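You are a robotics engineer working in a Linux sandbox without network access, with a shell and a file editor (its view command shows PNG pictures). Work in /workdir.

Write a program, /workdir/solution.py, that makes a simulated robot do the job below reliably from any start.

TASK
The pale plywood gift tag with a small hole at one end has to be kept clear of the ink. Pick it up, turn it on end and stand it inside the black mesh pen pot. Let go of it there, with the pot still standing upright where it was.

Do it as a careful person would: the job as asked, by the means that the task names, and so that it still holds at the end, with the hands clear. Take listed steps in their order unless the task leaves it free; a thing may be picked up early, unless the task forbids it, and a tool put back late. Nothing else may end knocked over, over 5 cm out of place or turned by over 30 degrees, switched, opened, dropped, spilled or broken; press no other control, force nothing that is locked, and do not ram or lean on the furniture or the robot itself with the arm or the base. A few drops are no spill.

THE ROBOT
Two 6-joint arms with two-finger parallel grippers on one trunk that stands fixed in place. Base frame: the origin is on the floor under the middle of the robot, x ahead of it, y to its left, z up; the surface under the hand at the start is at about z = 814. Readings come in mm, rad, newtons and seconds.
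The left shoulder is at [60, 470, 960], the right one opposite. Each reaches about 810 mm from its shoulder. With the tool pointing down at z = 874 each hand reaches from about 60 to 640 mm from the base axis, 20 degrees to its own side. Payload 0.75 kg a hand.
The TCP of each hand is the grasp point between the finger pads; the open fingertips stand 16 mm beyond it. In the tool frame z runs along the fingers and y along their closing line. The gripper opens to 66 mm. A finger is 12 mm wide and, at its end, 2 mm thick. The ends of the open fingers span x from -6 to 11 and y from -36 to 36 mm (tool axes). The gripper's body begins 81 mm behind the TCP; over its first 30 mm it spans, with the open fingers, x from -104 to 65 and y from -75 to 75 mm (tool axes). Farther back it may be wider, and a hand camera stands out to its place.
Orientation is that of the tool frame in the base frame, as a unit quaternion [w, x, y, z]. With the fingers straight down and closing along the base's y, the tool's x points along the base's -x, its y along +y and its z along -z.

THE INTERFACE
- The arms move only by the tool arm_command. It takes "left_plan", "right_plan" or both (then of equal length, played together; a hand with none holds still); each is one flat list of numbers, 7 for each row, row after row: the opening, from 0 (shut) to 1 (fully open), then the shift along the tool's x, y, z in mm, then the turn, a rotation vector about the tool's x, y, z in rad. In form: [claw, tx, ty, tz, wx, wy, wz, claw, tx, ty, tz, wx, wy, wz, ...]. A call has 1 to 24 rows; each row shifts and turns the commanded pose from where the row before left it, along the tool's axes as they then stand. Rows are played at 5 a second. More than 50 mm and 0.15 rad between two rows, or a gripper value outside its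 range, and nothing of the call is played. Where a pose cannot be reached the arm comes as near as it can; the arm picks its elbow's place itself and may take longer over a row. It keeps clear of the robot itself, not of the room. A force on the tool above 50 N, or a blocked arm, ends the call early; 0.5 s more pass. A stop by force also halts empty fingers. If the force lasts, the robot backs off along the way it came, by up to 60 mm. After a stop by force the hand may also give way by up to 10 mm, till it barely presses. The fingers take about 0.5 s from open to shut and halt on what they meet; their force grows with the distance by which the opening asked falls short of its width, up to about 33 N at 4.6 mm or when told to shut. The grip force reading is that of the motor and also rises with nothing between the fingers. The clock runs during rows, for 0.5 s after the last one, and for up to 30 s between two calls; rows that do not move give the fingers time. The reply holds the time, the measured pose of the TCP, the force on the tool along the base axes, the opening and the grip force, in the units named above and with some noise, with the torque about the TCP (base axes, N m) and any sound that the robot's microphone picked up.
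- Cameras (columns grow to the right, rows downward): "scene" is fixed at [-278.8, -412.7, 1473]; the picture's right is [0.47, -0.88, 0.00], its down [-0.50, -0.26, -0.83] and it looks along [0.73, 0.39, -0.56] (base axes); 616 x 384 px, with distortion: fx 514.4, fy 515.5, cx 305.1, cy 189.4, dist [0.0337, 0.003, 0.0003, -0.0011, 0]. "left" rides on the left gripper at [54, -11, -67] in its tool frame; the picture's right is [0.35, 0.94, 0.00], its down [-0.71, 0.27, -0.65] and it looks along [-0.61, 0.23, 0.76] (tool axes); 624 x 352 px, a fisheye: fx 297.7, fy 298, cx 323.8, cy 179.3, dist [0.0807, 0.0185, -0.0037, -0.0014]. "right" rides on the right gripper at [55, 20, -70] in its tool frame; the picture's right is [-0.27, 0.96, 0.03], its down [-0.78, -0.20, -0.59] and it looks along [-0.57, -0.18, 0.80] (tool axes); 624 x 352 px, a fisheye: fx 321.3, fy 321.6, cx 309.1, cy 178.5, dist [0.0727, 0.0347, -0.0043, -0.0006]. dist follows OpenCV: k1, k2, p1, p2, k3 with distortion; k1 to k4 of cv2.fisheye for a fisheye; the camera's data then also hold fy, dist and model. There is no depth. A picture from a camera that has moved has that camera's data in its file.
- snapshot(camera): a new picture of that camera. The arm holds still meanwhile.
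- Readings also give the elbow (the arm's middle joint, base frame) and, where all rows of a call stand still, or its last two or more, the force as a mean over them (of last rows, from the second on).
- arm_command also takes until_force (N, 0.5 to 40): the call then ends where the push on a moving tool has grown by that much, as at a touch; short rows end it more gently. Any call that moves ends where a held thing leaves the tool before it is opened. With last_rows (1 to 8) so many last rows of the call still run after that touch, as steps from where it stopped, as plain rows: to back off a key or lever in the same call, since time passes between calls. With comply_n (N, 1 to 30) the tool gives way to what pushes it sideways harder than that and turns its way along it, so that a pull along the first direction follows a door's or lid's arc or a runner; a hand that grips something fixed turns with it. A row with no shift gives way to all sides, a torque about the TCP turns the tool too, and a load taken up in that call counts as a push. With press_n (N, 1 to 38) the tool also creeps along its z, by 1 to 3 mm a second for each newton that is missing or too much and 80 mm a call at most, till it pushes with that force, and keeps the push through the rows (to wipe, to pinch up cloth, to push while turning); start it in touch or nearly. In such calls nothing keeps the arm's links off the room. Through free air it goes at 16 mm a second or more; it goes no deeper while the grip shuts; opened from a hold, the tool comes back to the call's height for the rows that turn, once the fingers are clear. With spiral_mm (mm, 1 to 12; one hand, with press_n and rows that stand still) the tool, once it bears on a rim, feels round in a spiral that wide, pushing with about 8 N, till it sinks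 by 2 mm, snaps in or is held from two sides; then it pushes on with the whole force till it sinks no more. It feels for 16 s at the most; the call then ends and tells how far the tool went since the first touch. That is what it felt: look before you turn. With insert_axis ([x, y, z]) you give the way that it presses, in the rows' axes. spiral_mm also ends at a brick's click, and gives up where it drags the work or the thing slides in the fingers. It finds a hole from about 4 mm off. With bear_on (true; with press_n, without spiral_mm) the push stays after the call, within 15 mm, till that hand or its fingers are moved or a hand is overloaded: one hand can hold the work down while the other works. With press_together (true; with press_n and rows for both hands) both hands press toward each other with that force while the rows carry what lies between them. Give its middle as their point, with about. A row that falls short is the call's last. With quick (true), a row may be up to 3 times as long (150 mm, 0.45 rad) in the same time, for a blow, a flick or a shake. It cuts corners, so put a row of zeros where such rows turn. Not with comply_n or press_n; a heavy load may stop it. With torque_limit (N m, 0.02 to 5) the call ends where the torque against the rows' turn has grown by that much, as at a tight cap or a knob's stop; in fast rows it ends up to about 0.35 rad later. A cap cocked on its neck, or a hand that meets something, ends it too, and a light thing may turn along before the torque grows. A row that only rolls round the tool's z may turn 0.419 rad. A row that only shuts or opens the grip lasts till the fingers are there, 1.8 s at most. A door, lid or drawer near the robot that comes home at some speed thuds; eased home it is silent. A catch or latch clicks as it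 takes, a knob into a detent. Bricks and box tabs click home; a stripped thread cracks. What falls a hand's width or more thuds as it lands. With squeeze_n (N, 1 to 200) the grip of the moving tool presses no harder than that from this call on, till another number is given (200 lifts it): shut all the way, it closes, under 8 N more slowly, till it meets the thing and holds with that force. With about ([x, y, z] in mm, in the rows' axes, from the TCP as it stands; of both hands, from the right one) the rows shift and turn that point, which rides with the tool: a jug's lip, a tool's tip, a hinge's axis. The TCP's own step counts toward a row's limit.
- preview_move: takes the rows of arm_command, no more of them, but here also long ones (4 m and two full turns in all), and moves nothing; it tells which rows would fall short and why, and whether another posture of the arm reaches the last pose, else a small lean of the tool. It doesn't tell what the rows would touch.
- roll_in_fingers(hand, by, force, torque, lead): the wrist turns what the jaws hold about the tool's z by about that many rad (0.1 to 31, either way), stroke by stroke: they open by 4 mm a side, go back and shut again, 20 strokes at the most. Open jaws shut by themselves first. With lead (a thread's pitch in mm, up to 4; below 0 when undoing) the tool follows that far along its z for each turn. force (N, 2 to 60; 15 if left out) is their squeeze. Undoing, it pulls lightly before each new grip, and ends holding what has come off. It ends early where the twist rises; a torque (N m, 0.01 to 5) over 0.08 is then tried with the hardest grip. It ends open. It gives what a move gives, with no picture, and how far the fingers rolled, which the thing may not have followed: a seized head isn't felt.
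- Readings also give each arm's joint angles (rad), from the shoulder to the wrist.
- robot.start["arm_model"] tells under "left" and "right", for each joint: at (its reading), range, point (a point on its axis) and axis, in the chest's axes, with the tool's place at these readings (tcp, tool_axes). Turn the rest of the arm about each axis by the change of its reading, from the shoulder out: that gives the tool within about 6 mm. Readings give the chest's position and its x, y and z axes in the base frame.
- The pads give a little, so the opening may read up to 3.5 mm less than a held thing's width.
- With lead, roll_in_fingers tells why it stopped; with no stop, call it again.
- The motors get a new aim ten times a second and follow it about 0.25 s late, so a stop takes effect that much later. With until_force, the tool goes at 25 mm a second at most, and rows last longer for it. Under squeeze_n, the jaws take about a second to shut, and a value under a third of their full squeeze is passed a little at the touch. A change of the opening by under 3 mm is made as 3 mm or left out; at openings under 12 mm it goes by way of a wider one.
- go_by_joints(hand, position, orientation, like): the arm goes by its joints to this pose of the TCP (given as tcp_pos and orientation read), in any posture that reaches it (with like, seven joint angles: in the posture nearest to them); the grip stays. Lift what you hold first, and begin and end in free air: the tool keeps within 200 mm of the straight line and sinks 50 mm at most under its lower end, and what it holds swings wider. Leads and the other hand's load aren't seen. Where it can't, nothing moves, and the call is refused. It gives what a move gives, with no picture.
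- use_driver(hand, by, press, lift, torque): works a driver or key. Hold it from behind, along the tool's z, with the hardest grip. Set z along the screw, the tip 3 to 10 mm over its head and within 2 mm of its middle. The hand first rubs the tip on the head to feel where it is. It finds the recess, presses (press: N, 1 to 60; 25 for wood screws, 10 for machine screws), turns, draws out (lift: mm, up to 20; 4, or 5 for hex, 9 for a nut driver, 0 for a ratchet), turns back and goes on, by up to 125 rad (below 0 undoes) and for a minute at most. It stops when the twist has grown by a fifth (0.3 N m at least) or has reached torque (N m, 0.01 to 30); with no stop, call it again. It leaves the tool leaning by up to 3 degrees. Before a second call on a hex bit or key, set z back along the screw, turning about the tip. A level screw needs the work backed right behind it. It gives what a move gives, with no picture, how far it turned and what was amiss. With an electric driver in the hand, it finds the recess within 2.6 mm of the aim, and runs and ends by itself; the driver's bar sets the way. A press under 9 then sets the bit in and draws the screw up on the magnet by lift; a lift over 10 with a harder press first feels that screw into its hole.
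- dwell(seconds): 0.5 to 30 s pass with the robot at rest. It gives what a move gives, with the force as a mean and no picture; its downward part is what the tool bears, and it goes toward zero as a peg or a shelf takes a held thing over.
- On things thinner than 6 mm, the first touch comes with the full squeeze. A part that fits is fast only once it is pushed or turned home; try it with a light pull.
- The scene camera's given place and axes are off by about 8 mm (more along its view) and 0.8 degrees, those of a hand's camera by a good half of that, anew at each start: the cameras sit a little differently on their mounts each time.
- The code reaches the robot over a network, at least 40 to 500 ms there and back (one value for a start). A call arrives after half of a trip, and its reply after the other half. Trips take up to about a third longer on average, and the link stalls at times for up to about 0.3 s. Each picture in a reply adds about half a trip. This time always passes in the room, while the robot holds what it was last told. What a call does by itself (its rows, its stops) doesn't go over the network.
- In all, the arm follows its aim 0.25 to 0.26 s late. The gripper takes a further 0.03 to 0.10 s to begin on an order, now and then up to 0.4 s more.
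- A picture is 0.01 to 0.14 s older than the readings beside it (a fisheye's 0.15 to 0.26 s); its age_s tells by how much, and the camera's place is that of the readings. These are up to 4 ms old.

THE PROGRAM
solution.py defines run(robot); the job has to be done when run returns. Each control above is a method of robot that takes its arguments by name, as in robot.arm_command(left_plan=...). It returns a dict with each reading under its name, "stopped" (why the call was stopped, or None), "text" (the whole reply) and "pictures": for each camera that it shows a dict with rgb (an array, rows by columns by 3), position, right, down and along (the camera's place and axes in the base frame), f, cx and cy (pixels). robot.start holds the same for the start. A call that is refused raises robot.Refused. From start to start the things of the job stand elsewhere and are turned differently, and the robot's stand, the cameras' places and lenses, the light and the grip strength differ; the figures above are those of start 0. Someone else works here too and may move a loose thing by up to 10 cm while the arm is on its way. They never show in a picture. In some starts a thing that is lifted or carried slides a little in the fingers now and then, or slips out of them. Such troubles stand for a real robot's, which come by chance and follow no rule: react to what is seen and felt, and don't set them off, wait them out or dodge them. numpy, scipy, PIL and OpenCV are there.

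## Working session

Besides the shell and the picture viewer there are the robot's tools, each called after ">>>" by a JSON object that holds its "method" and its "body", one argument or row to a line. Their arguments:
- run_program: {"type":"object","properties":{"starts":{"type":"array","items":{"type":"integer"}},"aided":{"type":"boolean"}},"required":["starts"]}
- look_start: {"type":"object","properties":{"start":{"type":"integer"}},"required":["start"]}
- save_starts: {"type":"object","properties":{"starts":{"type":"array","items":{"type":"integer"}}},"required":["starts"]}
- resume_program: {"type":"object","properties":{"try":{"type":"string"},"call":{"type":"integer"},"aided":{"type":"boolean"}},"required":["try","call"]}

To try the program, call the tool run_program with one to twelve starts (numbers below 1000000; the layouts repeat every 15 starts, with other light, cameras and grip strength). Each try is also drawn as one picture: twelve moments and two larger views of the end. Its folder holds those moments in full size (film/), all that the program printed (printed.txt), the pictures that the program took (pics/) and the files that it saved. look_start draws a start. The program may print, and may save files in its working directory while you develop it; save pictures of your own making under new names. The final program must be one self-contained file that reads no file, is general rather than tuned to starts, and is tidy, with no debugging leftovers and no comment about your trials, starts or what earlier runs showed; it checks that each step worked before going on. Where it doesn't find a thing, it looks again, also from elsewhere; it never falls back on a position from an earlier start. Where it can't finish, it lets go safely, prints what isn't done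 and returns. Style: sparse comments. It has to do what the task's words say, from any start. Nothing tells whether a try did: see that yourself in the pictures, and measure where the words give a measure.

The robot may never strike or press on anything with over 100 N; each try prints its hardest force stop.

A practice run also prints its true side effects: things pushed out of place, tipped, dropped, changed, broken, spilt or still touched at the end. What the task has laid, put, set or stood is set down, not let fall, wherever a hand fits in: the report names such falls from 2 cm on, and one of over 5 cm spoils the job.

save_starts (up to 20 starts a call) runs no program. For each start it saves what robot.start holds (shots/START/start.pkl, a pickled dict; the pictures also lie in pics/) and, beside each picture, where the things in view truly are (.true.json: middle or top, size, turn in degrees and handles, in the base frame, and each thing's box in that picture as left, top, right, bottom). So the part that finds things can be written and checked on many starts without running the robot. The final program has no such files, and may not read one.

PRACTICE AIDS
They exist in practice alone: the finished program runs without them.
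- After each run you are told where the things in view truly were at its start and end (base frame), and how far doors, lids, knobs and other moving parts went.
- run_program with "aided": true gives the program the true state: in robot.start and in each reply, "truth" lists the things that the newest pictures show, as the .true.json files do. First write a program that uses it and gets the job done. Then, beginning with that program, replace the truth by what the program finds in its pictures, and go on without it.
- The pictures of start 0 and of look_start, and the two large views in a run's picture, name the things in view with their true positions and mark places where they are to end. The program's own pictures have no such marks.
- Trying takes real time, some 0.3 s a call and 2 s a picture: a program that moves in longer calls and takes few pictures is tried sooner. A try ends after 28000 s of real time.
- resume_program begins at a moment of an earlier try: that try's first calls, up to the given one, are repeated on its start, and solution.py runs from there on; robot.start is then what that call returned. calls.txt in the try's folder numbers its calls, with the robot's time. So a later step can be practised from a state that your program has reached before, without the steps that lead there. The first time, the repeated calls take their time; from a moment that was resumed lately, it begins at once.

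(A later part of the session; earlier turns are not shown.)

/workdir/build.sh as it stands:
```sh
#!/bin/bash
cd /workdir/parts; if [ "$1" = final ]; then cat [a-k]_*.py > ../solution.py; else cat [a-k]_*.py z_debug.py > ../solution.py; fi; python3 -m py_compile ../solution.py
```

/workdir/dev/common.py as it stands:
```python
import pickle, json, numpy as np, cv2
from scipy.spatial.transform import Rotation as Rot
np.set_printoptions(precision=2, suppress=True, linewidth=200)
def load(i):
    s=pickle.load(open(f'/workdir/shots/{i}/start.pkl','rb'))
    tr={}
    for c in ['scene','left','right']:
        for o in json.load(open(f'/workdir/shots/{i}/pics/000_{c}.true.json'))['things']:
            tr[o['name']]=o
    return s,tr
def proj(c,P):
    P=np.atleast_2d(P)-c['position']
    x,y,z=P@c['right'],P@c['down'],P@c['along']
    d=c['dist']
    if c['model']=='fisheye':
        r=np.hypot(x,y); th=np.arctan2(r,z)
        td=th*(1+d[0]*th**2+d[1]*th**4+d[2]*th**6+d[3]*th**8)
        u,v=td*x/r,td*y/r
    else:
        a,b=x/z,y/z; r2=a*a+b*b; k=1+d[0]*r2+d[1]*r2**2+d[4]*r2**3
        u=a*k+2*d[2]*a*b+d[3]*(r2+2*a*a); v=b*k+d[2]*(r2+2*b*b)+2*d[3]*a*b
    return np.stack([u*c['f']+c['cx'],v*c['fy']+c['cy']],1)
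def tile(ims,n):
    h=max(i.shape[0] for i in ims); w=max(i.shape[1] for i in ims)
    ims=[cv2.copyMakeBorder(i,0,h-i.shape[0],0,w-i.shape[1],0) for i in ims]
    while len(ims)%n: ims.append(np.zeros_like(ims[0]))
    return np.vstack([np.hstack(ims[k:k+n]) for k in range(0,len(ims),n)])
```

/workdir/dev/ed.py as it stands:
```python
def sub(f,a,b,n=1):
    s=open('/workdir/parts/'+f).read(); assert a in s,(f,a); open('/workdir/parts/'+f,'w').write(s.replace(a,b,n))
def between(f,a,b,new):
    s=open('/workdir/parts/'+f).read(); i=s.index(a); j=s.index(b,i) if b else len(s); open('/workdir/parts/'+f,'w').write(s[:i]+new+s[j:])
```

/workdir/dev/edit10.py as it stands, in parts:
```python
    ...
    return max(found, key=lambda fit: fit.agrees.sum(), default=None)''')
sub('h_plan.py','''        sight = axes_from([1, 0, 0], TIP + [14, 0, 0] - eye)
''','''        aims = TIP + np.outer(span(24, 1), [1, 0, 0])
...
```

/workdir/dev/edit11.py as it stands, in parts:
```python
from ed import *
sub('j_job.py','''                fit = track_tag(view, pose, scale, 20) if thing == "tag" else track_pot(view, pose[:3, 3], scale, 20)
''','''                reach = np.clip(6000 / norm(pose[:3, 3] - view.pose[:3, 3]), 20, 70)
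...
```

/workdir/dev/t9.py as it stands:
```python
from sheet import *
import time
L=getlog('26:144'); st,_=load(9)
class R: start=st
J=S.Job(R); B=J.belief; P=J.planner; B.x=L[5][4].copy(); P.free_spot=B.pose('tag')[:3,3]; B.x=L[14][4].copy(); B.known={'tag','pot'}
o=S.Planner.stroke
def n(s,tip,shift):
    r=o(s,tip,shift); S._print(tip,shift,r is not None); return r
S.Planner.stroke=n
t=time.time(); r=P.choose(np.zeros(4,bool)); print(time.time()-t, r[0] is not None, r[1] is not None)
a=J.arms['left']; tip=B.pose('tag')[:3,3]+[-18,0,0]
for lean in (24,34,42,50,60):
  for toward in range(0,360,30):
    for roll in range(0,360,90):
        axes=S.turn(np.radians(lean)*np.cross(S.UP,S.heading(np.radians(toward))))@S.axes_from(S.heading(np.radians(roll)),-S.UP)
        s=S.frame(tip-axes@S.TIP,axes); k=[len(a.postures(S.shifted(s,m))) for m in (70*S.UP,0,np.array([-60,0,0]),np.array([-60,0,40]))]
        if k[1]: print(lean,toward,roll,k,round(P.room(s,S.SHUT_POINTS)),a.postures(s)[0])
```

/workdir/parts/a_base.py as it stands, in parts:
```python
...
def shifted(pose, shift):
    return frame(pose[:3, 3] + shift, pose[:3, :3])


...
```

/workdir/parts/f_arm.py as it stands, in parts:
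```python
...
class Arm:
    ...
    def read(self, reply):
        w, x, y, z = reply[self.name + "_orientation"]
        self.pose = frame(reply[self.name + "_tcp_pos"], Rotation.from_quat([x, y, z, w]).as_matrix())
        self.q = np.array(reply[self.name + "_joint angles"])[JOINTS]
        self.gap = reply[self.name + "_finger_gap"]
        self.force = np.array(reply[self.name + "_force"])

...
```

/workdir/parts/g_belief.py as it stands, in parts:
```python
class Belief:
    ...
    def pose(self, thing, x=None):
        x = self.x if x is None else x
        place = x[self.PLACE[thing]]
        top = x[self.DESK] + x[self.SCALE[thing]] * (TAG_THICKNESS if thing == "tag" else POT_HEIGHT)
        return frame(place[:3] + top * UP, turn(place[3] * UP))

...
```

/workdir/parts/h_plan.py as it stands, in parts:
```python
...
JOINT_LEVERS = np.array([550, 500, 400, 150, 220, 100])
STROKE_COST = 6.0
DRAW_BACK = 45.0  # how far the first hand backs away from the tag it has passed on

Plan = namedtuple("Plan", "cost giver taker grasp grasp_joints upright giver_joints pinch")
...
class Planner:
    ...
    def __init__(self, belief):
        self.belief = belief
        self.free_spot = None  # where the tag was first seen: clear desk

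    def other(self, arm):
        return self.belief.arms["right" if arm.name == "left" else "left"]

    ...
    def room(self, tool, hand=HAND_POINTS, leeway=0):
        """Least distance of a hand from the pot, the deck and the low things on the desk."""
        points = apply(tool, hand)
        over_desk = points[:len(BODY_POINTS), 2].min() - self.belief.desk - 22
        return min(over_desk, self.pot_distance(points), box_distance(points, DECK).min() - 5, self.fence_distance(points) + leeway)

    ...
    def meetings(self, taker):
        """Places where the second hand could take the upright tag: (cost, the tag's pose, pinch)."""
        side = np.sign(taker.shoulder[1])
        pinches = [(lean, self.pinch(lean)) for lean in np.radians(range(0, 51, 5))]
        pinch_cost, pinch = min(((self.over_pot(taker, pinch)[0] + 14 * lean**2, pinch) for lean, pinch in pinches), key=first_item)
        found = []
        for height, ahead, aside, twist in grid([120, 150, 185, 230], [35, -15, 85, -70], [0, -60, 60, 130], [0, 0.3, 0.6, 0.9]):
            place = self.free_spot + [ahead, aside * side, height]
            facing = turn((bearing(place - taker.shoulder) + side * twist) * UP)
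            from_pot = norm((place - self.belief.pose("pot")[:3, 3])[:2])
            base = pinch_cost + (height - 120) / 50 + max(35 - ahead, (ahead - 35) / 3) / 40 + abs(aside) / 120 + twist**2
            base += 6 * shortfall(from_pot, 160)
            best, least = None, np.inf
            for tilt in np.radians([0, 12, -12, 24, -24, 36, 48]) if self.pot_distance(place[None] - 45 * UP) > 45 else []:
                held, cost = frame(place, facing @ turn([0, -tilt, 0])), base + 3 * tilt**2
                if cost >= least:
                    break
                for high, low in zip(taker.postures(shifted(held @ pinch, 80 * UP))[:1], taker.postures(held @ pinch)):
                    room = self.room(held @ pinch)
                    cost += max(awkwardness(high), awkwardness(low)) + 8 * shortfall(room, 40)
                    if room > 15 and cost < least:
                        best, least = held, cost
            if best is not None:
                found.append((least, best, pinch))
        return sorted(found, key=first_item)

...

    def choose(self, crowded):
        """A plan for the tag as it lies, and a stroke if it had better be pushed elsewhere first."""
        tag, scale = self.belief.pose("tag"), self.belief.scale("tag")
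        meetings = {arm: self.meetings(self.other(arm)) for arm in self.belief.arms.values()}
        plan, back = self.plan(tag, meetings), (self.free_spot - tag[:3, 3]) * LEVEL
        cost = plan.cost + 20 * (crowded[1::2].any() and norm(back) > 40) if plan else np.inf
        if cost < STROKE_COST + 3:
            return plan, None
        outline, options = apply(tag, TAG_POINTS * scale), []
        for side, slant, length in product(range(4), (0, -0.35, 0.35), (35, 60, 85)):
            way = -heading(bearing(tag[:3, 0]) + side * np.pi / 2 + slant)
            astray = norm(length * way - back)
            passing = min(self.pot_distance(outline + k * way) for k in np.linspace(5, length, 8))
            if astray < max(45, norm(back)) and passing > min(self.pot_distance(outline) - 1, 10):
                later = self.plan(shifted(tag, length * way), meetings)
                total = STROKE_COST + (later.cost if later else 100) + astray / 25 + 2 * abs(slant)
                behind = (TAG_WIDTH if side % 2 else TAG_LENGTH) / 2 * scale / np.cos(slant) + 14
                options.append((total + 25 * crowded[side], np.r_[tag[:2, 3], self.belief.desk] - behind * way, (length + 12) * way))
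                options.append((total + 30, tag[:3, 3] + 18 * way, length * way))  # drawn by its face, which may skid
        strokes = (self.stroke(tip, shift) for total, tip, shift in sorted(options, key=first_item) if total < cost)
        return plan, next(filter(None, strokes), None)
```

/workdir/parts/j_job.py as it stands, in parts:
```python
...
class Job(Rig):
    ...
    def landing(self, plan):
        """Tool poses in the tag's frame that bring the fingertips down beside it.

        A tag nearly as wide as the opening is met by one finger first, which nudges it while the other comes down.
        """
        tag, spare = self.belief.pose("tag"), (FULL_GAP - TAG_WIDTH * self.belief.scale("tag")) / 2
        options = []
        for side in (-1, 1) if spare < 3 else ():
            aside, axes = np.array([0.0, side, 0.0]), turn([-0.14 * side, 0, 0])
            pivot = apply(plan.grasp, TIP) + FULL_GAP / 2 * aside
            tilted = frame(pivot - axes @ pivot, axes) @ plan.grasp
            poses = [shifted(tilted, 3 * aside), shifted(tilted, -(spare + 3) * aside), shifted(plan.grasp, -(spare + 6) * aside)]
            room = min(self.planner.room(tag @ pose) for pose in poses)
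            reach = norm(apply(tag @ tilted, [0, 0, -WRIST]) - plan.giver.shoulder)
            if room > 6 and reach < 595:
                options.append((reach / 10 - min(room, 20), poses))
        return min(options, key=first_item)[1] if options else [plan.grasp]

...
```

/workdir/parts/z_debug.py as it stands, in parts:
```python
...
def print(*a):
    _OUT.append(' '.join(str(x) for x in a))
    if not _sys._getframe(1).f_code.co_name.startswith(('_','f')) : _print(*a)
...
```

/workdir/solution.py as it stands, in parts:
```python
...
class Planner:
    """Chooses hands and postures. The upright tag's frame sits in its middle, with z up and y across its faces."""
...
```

View /workdir/pics/sheet.png

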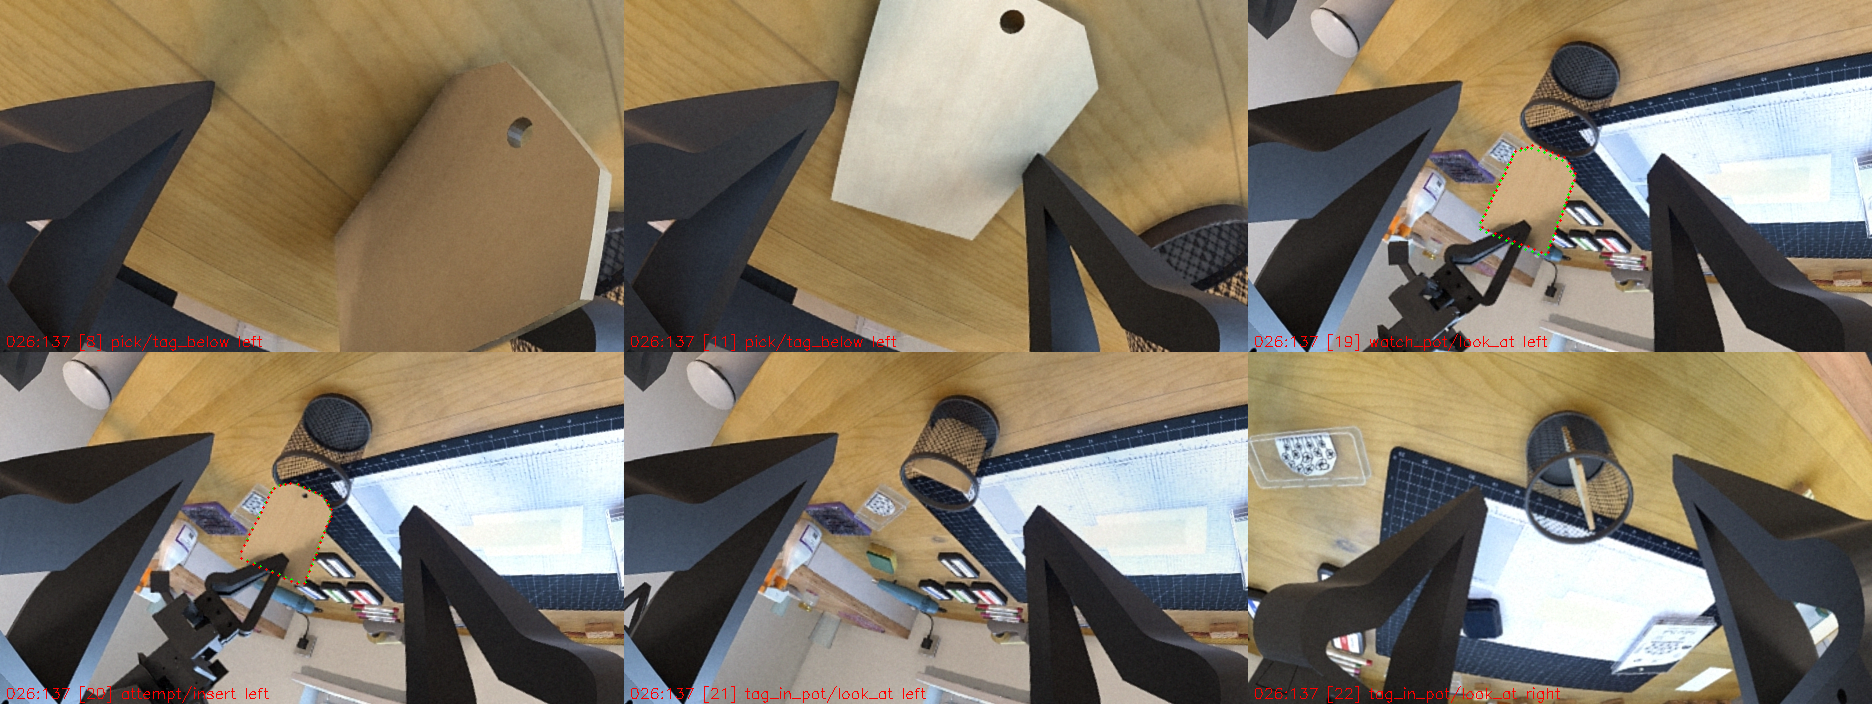

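```bash
cd /workdir/dev && cat > t10.py <<'E'
import re,glob,numpy as np
np.set_printoptions(precision=1,suppress=True)
for d in sorted(glob.glob('/workdir/runs/02[4-9]*/dbg.txt')+glob.glob('/workdir/runs/03*/dbg.txt')):
    L=open(d).read().split('\n')
    for i,l in enumerate(L):
        if 'spot tag' in l and i>4 and all('move' in L[i-k] and 'pick' in L[i-k] for k in (1,2,3)) and 'tips' in L[i-4]:
            t=[float(x) for x in re.sub(r'[\[\]]',' ',L[i-4].split('tips')[1]).split()]
            if max(t[2],t[5])>27 or abs(t[2]-t[5])<5: continue
            m=[np.array([float(x) for x in re.search(r'miss \[(.*?)\]',L[i-k])[1].split()]) for k in (3,2,1)]
            if m[1][2]<2: continue
            print(d.split('/')[-2],'lag',np.array([np.hypot(*x[:2]) for x in m]),'press',np.array([x[2] for x in m]),'OK' if 'grip' in L[i+1] and 'none' not in l else 'FAIL')
E
python3 t10.py
```

```text
024_start114 lag [0.9 4.7 4.5] press [6.9 7.1 7.3] OK
024_start116 lag [2.1 8.2 2.8] press [6.8 6.9 7.6] OK
024_start116 lag [1.5 8.2 5.4] press [6.4 6.9 9. ] FAIL
024_start116 lag [1.3 7.7 9.8] press [8.3 7.5 7.8] OK
024_start117 lag [1.9 6.4 4.6] press [6.  5.  5.4] OK
024_start120 lag [1.1 1.1 1.6] press [5.8 6.4 6.3] OK
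024_start121 lag [1.6 7.8 7.7] press [6.5 5.6 5.8] OK
024_start122 lag [1.2 3.7 1.7] press [6.2 6.6 5.3] OK
025_start116 lag [2.1 5.5 4.7] press [5.9 6.  6. ] OK
025_start129 lag [0.8 4.9 4.8] press [5.9 5.7 7. ] OK
025_start131 lag [1.3 6.3 6.7] press [6.3 6.5 6.3] OK
025_start132 lag [1.2 7.6 4.2] press [6.  6.  8.5] FAIL
025_start132 lag [1.3 4.  3.8] press [5.5 5.4 5.6] OK
025_start135 lag [0.7 1.3 1.5] press [6.3 6.5 6.3] OK
026_start136 lag [1.4 9.2 9. ] press [7.5 6.8 6.9] OK
026_start137 lag [0.5 6.1 2. ] press [6.7 5.9 6.1] FAIL
026_start137 lag [2.1 8.7 4. ] press [7.1 6.  9.7] FAIL
026_start137 lag [0.4 2.5 3.2] press [8.7 8.5 8.8] OK
026_start144 lag [1.4 7.  7.5] press [5.7 5.2 5.8] OK
026_start146 lag [1.6 6.  6.1] press [7.5 7.2 7.2] OK
026_start147 lag [1.9 7.5 5. ] press [6.2 5.7 6.1] OK
```

```bash
cd /workdir/dev && cat > edit12.py <<'E'
from ed import *
sub('j_job.py','shifted(tilted, -(spare + 3) * aside), shifted(plan.grasp, -(spare + 6) * aside)','shifted(tilted, -(spare + 8) * aside), shifted(plan.grasp, -(spare + 10) * aside)')
sub('h_plan.py','''DRAW_BACK = 45.0''','''EASY_REACH = 410.0  # distance ahead of the robot at which both arms work well
DRAW_BACK = 45.0''')
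sub('h_plan.py','''        self.free_spot = None  # where the tag was first seen: clear desk
''','''        self.free_spot = None  # where the tag was first seen: clear desk
        self.headroom = HEADROOMS[0]
''')
sub('h_plan.py','''STROKE_COST = 6.0
''','''STROKE_COST = 6.0
HEADROOMS = (22.0, 4.0)  # kept free under a hand's body for low things on the desk; the second only where nothing else reaches
''')
sub('h_plan.py','self.belief.desk - 22','self.belief.desk - self.headroom')
sub('h_plan.py','''[35, -15, 85, -70], [0, -60, 60, 130], [0, 0.3, 0.6, 0.9]):
            place = self.free_spot + [ahead, aside * side, height]
''','''[0, -40, 40, 85], [0, -60, 60, 130], [0, 0.3, 0.6, 0.9]):
            place = self.free_spot * [0, 1, 1] + [EASY_REACH + ahead, aside * side, height]
''')
sub('h_plan.py','max(35 - ahead, (ahead - 35) / 3) / 40','(ahead / 45) ** 2')
sub('h_plan.py','''    def choose(self, crowded):
        """A plan for the tag as it lies, and a stroke if it had better be pushed elsewhere first."""
        tag, scale = self.belief.pose("tag"), self.belief.scale("tag")
        meetings = {arm: self.meetings(self.other(arm)) for arm in self.belief.arms.values()}
''','''    def choose(self, crowded):
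        """A plan for the tag as it lies, and a stroke if it had better be pushed elsewhere first."""
        meetings = {arm: self.meetings(self.other(arm)) for arm in self.belief.arms.values()}
        for headroom in HEADROOMS:
            self.headroom = headroom
            plan, stroke = self.weigh(meetings, crowded)
            if plan or stroke:
                break
        return plan, stroke

    def weigh(self, meetings, crowded):
        tag, scale = self.belief.pose("tag"), self.belief.scale("tag")
''')
E
python3 edit12.py; cd ..; ./build.sh; cd dev; OMP_NUM_THREADS=1 python3 t9.py | grep -v '^[0-9][0-9] ' | tail -12; OMP_NUM_THREADS=1 timeout 500 python3 fake.py 0 15 | sed 's/crowd.*)//'
```

```text
[617.8 -36.8 801.2] [-38.7  60.7  -0. ] False
[602.2 -41.2 801.2] [-15.6  70.3  -0. ] False
[651.9  16.3 801.2] [-45.9 -10.2  -0. ] False
[646.4  37.5 801.2] [-39.6 -25.3  -0. ] False
[655.9  -5.3 801.2] [-46.6   6.2  -0. ] False
[646.4  37.5 801.2] [-60.7 -38.7  -0. ] False
[651.9  16.3 801.2] [-70.3 -15.6  -0. ] False
[655.9  -5.3 801.2] [-71.4   9.5  -0. ] False
[651.9  16.3 801.2] [-94.7 -21.   -0. ] False
[655.9  -5.3 801.2] [-96.2  12.8  -0. ] False
[582.7  18.3 805.9] [-45.7  71.7  -0. ] True
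13.678066492080688 False True
0 0 ok [35, 'attempt/hand_over'] 28 [380.  -6.] slid PLAN 2 left lean 6 along 0 room 42 end -1 tilt 24 at [ 30. -31. 155.] pinch 0   ['PLAN 15 ', 'PLAN 2 l']
1 1 ok [20, 'attempt/pick'] 2 [400.  29.]  PLAN 2 left lean 6 along 0 room 27 end 1 tilt 24 at [ 10.  -0. 155.] pinch 10   ['PLAN 2 l']
2 2 ok [26, 'attempt/insert'] 1 [434.  93.]  PLAN 5 left lean 6 along 0 room 39 end 1 tilt 24 at [-24.  -0. 156.] pinch 25   ['PLAN 5 l']
3 3 ok [32, 'attempt/pick'] 2 [330. 117.]  PLAN 5 left lean 12 along 0 room 26 end -1 tilt 36 at [ 42.  -1. 155.] pinch 5   ['PLAN 5 l']
4 4 ok [30, 'attempt/pick'] 1 [323.  75.]  PLAN 7 left lean 18 along -18 room 24 end 1 tilt 36 at [ 88.  -1. 190.] pinch 0   ['PLAN 7 l']
5 5 ok [35, 'attempt/hand_over'] 1 [428.  41.]  PLAN 2 left lean 6 along 0 room 42 end -1 tilt 12 at [-17. -61. 155.] pinch 0   ['PLAN 2 l']
6 6 ok [38, 'attempt/insert'] 2 [433. -16.]  PLAN 4 left lean 18 along 0 room 27 end -1 tilt 24 at [-22.  -1. 190.] pinch 0   ['PLAN 4 l']
7 7 ok [35, 'attempt/hand_over'] 2 [382. 143.]  PLAN 4 left lean 6 along 0 room 42 end -1 tilt 36 at [ 29. -60. 155.] pinch 0   ['PLAN 4 l']
8 8 ok [34, 'attempt/hand_over'] 1 [456. 142.]  PLAN 5 left lean 6 along 0 room 31 end 1 tilt 24 at [-85. -61. 155.] pinch 10   ['PLAN 5 l']
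9 9 ok [39, 'attempt/insert'] 2 [503.  22.]  PLAN 5 left lean 18 along 0 room 27 end 1 tilt 36 at [-93.   0. 190.] pinch 0   ['PLAN 5 l']
10 10 ok [30, 'attempt/pick'] 2 [350. -20.]  PLAN 2 left lean 12 along 0 room 29 end 1 tilt 12 at [ 61.  -1. 155.] pinch 0   ['PLAN 2 l']
11 11 ok [23, 'attempt/pick'] 2 [351. 117.]  PLAN 5 left lean 12 along 0 room 24 end 1 tilt 36 at [ 59. -60. 155.] pinch 5   ['PLAN 5 l']
12 12 ok [35, 'attempt/hand_over'] 2 [331. 185.]  PLAN 4 left lean 6 along 0 room 42 end 1 tilt 48 at [ 79. -60. 156.] pinch 0   ['PLAN 4 l']
13 13 ok [40, 'attempt/insert'] 2 [437.  23.]  PLAN 3 left lean 18 along 0 room 27 end 1 tilt 24 at [-26.  -1. 190.] pinch 0   ['PLAN 3 l']
14 14 ok [35, 'attempt/hand_over'] 2 [285.  94.]  PLAN 3 left lean 6 along 0 room 29 end 1 tilt 24 at [126. -61. 155.] pinch 0   ['PLAN 3 l']
15 of 15 slid 1 time 28
no first plan 0
```

```bash
cd /workdir && ./build.sh && sed -n 30,36p runs/026_start144/calls.txt | cut -c1-120; cat > dev/resume.txt <<'E'

_run0 = _run
def xrun(robot):
    s = dict(robot.start); print([k for k in s if 'model' in k or 'pict' in k])
    s['pictures'] = {n: robot.snapshot(camera=n)['pictures'][n] for n in ('scene', 'left', 'right')}
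    robot.start = s
    old = Planner.choose
    def ch(P, c):
        P.free_spot = np.array([512., 18, P.belief.desk + 4]); return old(P, c)
    Planner.choose = ch
    _run0(robot)
_run = xrun
E
cat dev/resume.txt >> solution.py
```

```text
30 59.4 s arm_command
31 63.6 s arm_command
32 65.0 s arm_command
33 67.5 s arm_command
34 67.6 s snapshot
35 70.8 s go_by_joints
36 76.3 s arm_command
```

>>> {"method": "resume_program", "body": {
  "try": "026_start144",
  "call": 33,
  "aided": true
}}

```text
start 144: the program ran to its end; ended at 374 s after 143 calls; force stops 0; side effects: none; picture: runs/027_start144/film.png
truly, at the start (base frame, mm): plywood gift tag middle [503.0, 22.0, 805.0], turned -92.0 degrees; pen pot middle [392.0, -103.0, 855.0], turned 179.0 degrees; wooden heart stamp middle [440.0, 206.0, 815.0], turned -30.0 degrees
truly, at the end (base frame, mm): plywood gift tag middle [391.0, -101.0, 855.0], turned -42.0 degrees; pen pot middle [392.0, -103.0, 855.0], turned 179.0 degrees; wooden heart stamp middle [440.0, 206.0, 815.0], turned -30.0 degrees; stamp cleaner spray trigger middle [637.0, -721.0, 992.0], turned to -0.0 degrees (shut 0.0, open 20.0)
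truly, parts that move: stamp cleaner spray trigger turns from 0 (shut) to 20 (open) degrees: -0 at the start, -0 to -0 on the way, -0 at the end; poppy stamp case lid turns from 0 (shut) to 184 (open) degrees: -0 at the start, -0 to -0 on the way, -0 at the end; plate of the stamping platform turns from 0 (shut) to 108 (open) degrees: -0.2 at the start, -0.2 to -0.2 on the way, -0.2 at the end
['pictures', 'arm_model']
Setback: stopped in row 8 (left hand): the held thing left the tool; the commanded pose is now the measured one
The tag stands in the pen pot.
```

```bash
cd /workdir && ./build.sh && grep -E 'STOP|PLAN|STROKE|slide|no plan|Setback|TRUE|spot tag scene|tips' runs/027_start144/dbg.txt | cut -c1-180
```

```text
[0] c4 spot tag scene [564.5  -4.1 815.1] sc 1.039 err [-19.4 -11.1   5.1] tilt 3 yaw -168.0
STROKE left [-45.9  71.6  -0. ] 29 (array([False,  True, False,  True]),)
no plan
   travel c18 t108.6 right prepare/slide miss [ 0.2 -0.4 -0.3 -0.1 -0.5  0.2] gap 66.1 held [ -2. -17.  -2.  -1.   4.   1.]
   travel c21 t119.6 left prepare/slide miss [-0.   0.  -0.1 -0.   0.2 -0. ] gap 1.9 held [ 2. -2. -8. -0. -1. -2.]
   move c22 left prepare/slide miss [ 0.1 -1.6  1.  -0.1  0.1  0.2] F [ 3.2 -2.9  5.5] gap 1.9 held [ 1. -6.  5. -1. -6. -1.]
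[5] TRUE pot [392.0, -103.0, 855.0] 0 tag [192. 110. -47.] tilt 3 z [803.0, 813.0]
[5] c23 spot tag scene none
   move c24 left prepare/slide miss [ 2.2 -1.4  9.  -0.8 -0.6  0.1] F [ 11.6 -13.9  12.9] gap 1.9 held [-1.  2.  4. -2. -3. -2.]
   move c25 left prepare/slide miss [-0.  -0.4  2.1 -0.4 -0.3 -0.2] F [ 12.5 -13.3  -3.7] gap 1.9 held [ -2. -21.   1.  -2.  -0.  -0.]
   move c26 left slide/recover miss [ 1.7 -0.1 -2.4 -0.  -0.1 -0. ] F [ 0.8 -0.2 -9.2] gap 1.9 held [ -1. -29.  -7.   1.  -1.  -1.]
[6] c28 spot tag scene [540.4  64.  815.1] sc 1.038 err [-0.6 -3.   6.1] tilt 2 yaw -173.0
PLAN 5 left lean 18 along 0 room 27 end -1 tilt 36 at [-125.  -49.  190.] pinch 0 crowd (array([False, False,  True, False]),) offs [-1.2 -0.1 -0.1  4.5 -0.6  3.6 -0.4 -0.  -0.   2
[11] c41 spot tag left [543.2  63.5 803.3] sc 1.039 err [ 2.2 -3.5 -5.7] tilt 2 yaw -173.0 tips [ 18.3 -38.4  56.9] [19.2 27.3 57. ]
[12] c44 spot tag left [542.6  64.  802.3] sc 1.040 err [ 1.7 -3.  -6.7] tilt 2 yaw -173.0 tips [ -0.5 -35.1  26.9] [-0.3 29.9 36.1]
[13] c47 spot tag left [543.3  64.  802.9] sc 1.040 err [ 2.3 -3.  -6.1] tilt 2 yaw -173.0 tips [  0.8 -37.7   7.4] [ 0.6 27.4 16.8]
[14] c51 spot tag left [545.5  59.2 802. ] sc 1.040 err [ 3.6 -1.8 -7. ] tilt 2 yaw -172.0 tips [ -4.1 -31.5  -4.1] [-3.2 33.1 -4.8]
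  STOP 53 attempt/hand_over stopped in row 8 (left hand): the held thing left the tool; the commanded pose is now the measured one
Setback: stopped in row 8 (left hand): the held thing left the tool; the commanded pose is now the measured one
[15] c57 spot tag scene [513.9  44.1 807.6] sc 1.041 err [ 2.9 -4.9  0.6] tilt 0 yaw 168.0
PLAN 4 left lean 12 along 0 room 35 end -1 tilt 36 at [-103.  -29.  156.] pinch 0 crowd (array([False, False,  True, False]),) offs [-1.2  0.3  0.1  4.3 -1.7  3.5 -0.6 -0.   0.4  2
[20] c72 spot tag left [515.   45.3 803. ] sc 1.042 err [ 4.  -3.7 -4. ] tilt 0 yaw 168.0 tips [ 14.5 -30.9  61.2] [14.5 35.2 61.5]
[21] c74 spot tag left [514.7  46.7 802.4] sc 1.042 err [ 3.7 -2.3 -4.6] tilt 0 yaw 168.0 tips [  0.2 -33.9  26.9] [ 0.3 31.5 36.3]
[22] c76 spot tag left [515.2  47.4 802.2] sc 1.043 err [ 4.2 -1.6 -4.8] tilt 0 yaw 168.0 tips [ -0.4 -35.3   9.8] [-0.4 30.1 19.4]
[24] c83 spot tag left [514.6  45.2 801.7] sc 1.043 err [ 3.6 -2.8 -5.3] tilt 0 yaw 167.0 tips [ -2.2 -35.4  27.3] [-2.8 29.9 37.2]
[25] c86 spot tag left [515.8  45.4 803. ] sc 1.043 err [ 4.8 -2.6 -4. ] tilt 0 yaw 167.0 tips [  2.9 -37.9   5.4] [ 3.1 27.7 14.1]
[27] c94 spot tag left [514.9  41.8 801.4] sc 1.043 err [ 3.9 -2.2 -5.6] tilt 0 yaw 168.0 tips [ -1.4 -40.4  28.4] [-0.6 25.1 37.7]
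[28] c96 spot tag left [515.5  41.5 802.6] sc 1.043 err [ 4.5 -2.5 -4.4] tilt 0 yaw 168.0 tips [  0.8 -36.3   3.7] [ 1.3 29.2 12.5]
[30] c103 spot tag left [517.7  44.9 802.3] sc 1.043 err [ 4.7 -2.1 -4.7] tilt 0 yaw 166.0 tips [  1.7 -34.6  23.2] [ 0.3 30.9 32.1]
[31] c105 spot tag left [517.6  45.  801.8] sc 1.044 err [ 4.6 -2.  -5.2] tilt 0 yaw 166.0 tips [  0.1 -34.8  11.6] [ 0.4 30.6 21.2]
[32] c109 spot tag left [518.3  40.3 802.7] sc 1.045 err [ 6.3 -3.7 -4.3] tilt 0 yaw 166.0 tips [ -4.6 -31.7  -3.2] [-6.1 34.4 -3.2]
[37] TRUE pot [392.0, -103.0, 855.0] 0 tag [ -1.  -4. 123.] tilt 91 z [930.0, 1025.0]
[38] TRUE pot [392.0, -103.0, 855.0] 0 tag [ -1.   2. 110.] tilt 90 z [917.0, 1012.0]
[39] TRUE pot [392.0, -103.0, 855.0] 0 tag [-1.  2.  0.] tilt 92 z [808.0, 902.0]
[40] TRUE pot [392.0, -103.0, 855.0] 0 tag [-1.  2.  0.] tilt 92 z [808.0, 902.0]
```

View /workdir/runs/027_start144/film.png

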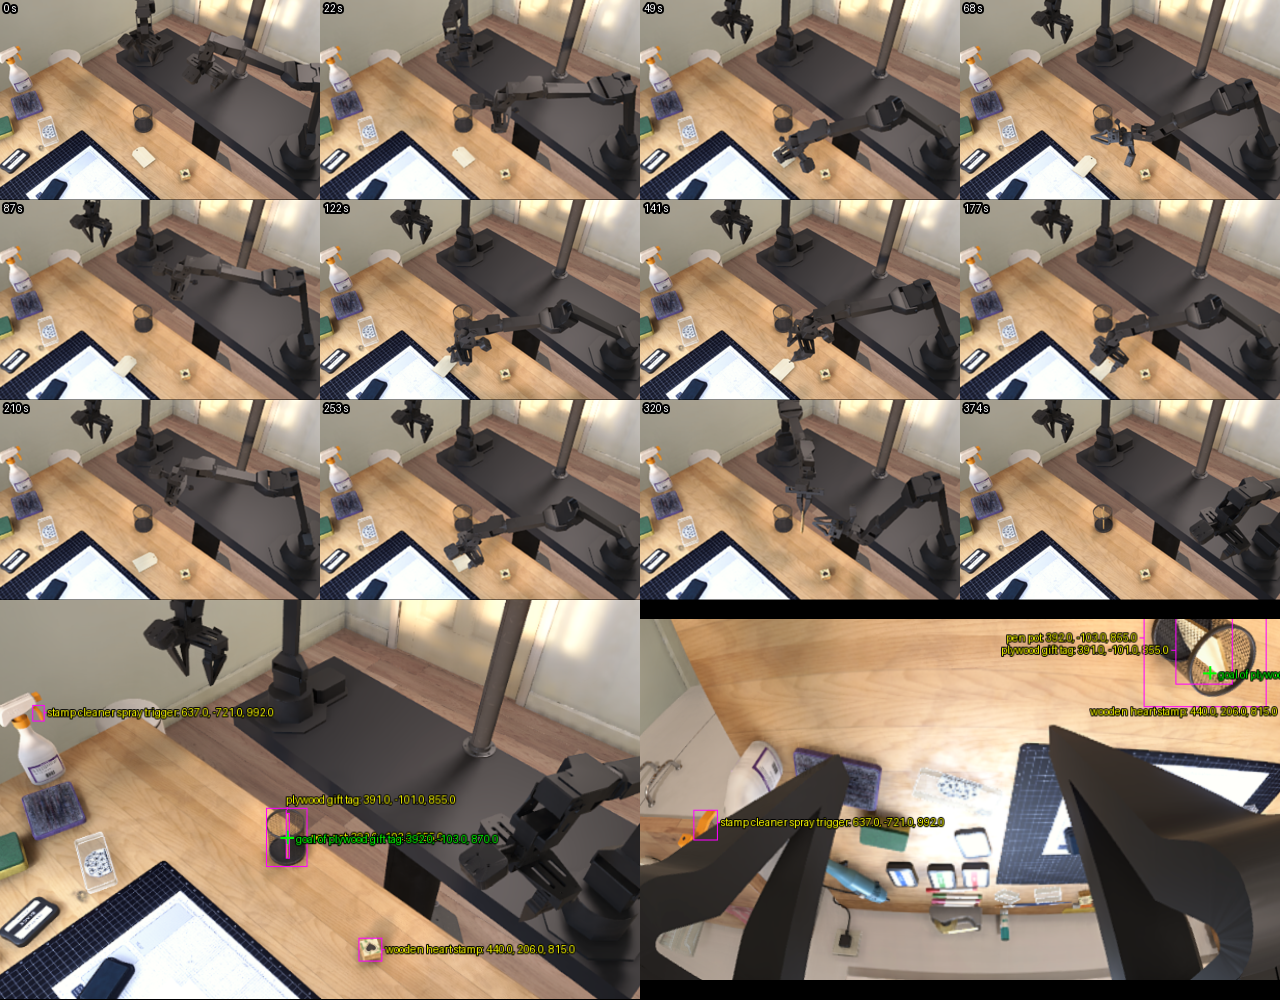

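```bash
cd /workdir/dev && python3 sheet.py 1 027:144 22,23,26,29,32,14; grep -B4 -E '^\[(23|26|29|32)\]' ../runs/027_start144/dbg.txt | cut -c1-150; python3 - <<'E'
import cv2,numpy as np
ims=[cv2.imread(f'/workdir/runs/{k}/film.png')[600:,:640] for k in ('027_start144','026_start145','026_start146','026_start147','025_start129','024_start114')]
cv2.imwrite('/workdir/pics/ends.png',np.vstack([np.hstack(ims[:3]),np.hstack(ims[3:])]))
E
```

```text
[22] c76 spot tag left [515.2  47.4 802.2] sc 1.043 err [ 4.2 -1.6 -4.8] tilt 0 yaw 168.0 tips [ -0.4 -35.3   9.8] [-0.4 30.1 19.4]
   move c77 left attempt/pick miss [-0.1 -0.4  5.8 -0.2  0.1 -0.2] F [ 4.  -5.  12.4] gap 66.1 held [ -1.   1.   2.  -0. -10.  -1.]
   move c78 left attempt/pick miss [ 4.2 11.4  6.   0.6  0.4  0.7] F [-26.3  29.9  10.8] gap 66.1 held [ 10.   8. -14.   2.  -4.  -2.]
   move c79 left attempt/pick miss [4.5 7.4 6.2 0.4 0.  0.2] F [-22.   28.6   7.9] gap 65.0 held [ 7.  5. -7.  2. -2.  2.]
[23] c80 spot tag left none
--
[25] c86 spot tag left [515.8  45.4 803. ] sc 1.043 err [ 4.8 -2.6 -4. ] tilt 0 yaw 167.0 tips [  2.9 -37.9   5.4] [ 3.1 27.7 14.1]
   move c87 left attempt/pick miss [ 1.8 -1.2  6.1 -0.1 -0.5  0.1] F [-4.2  3.8  9.4] gap 66.1 held [  1.  -1.   2.  -0. -12.  -3.]
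   move c88 left attempt/pick miss [ 6.3  9.3  5.8  0.6 -0.2  0.9] F [-12.1  17.1  10.4] gap 66.1 held [10.  4. -8.  4. -8. -2.]
   move c89 left attempt/pick miss [ 6.6  6.1  5.6  0.1 -0.6  0.4] F [-20.8  28.9   5.6] gap 65.4 held [ 8.  3. -8.  2. -0.  3.]
[26] c90 spot tag left none
--
[28] c96 spot tag left [515.5  41.5 802.6] sc 1.043 err [ 4.5 -2.5 -4.4] tilt 0 yaw 168.0 tips [  0.8 -36.3   3.7] [ 1.3 29.2 12.5]
   move c97 left attempt/pick miss [ 0.4  1.   8.  -0.2  0.1  0.8] F [ 7.2 -9.6 17.7] gap 66.1 held [ -2.   4.   1.  -0. -11.  -3.]
   move c98 left attempt/pick miss [ 4.3 12.8  7.4  0.8  0.6  1.7] F [-28.3  31.9  13.9] gap 66.1 held [ 11.  10. -11.   2.  -9.  -4.]
   move c99 left attempt/pick miss [ 5.1  7.5  7.8  0.1 -0.2  1. ] F [-19.6  26.1   9.3] gap 65.4 held [  8.  10. -12.   1.   3.   2.]
[29] c100 spot tag left none
--
[31] c105 spot tag left [517.6  45.  801.8] sc 1.044 err [ 4.6 -2.  -5.2] tilt 0 yaw 166.0 tips [  0.1 -34.8  11.6] [ 0.4 30.6 21.2]
   move c106 left attempt/pick miss [ 0.4 -0.2 10.7 -0.6 -0.2  0. ] F [-16.5  13.6  12.7] gap 66.1 held [-2.  8. -3. -1. -7. -0.]
   move c107 left attempt/pick miss [ 7.1  5.7 10.4 -0.3 -0.2  1. ] F [-23.7  27.4   6.5] gap 66.1 held [  9.   3. -11.   3.  -3.   2.]
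   move c108 left attempt/pick miss [ 8.   4.3 10.6 -0.2 -0.6  1. ] F [-20.8  27.4   4.5] gap 66.1 held [ 7. -3.  2.  6. -7.  2.]
[32] c109 spot tag left [518.3  40.3 802.7] sc 1.045 err [ 6.3 -3.7 -4.3] tilt 0 yaw 166.0 tips [ -4.6 -31.7  -3.2] [-6.1 34.4 -3.2]
```

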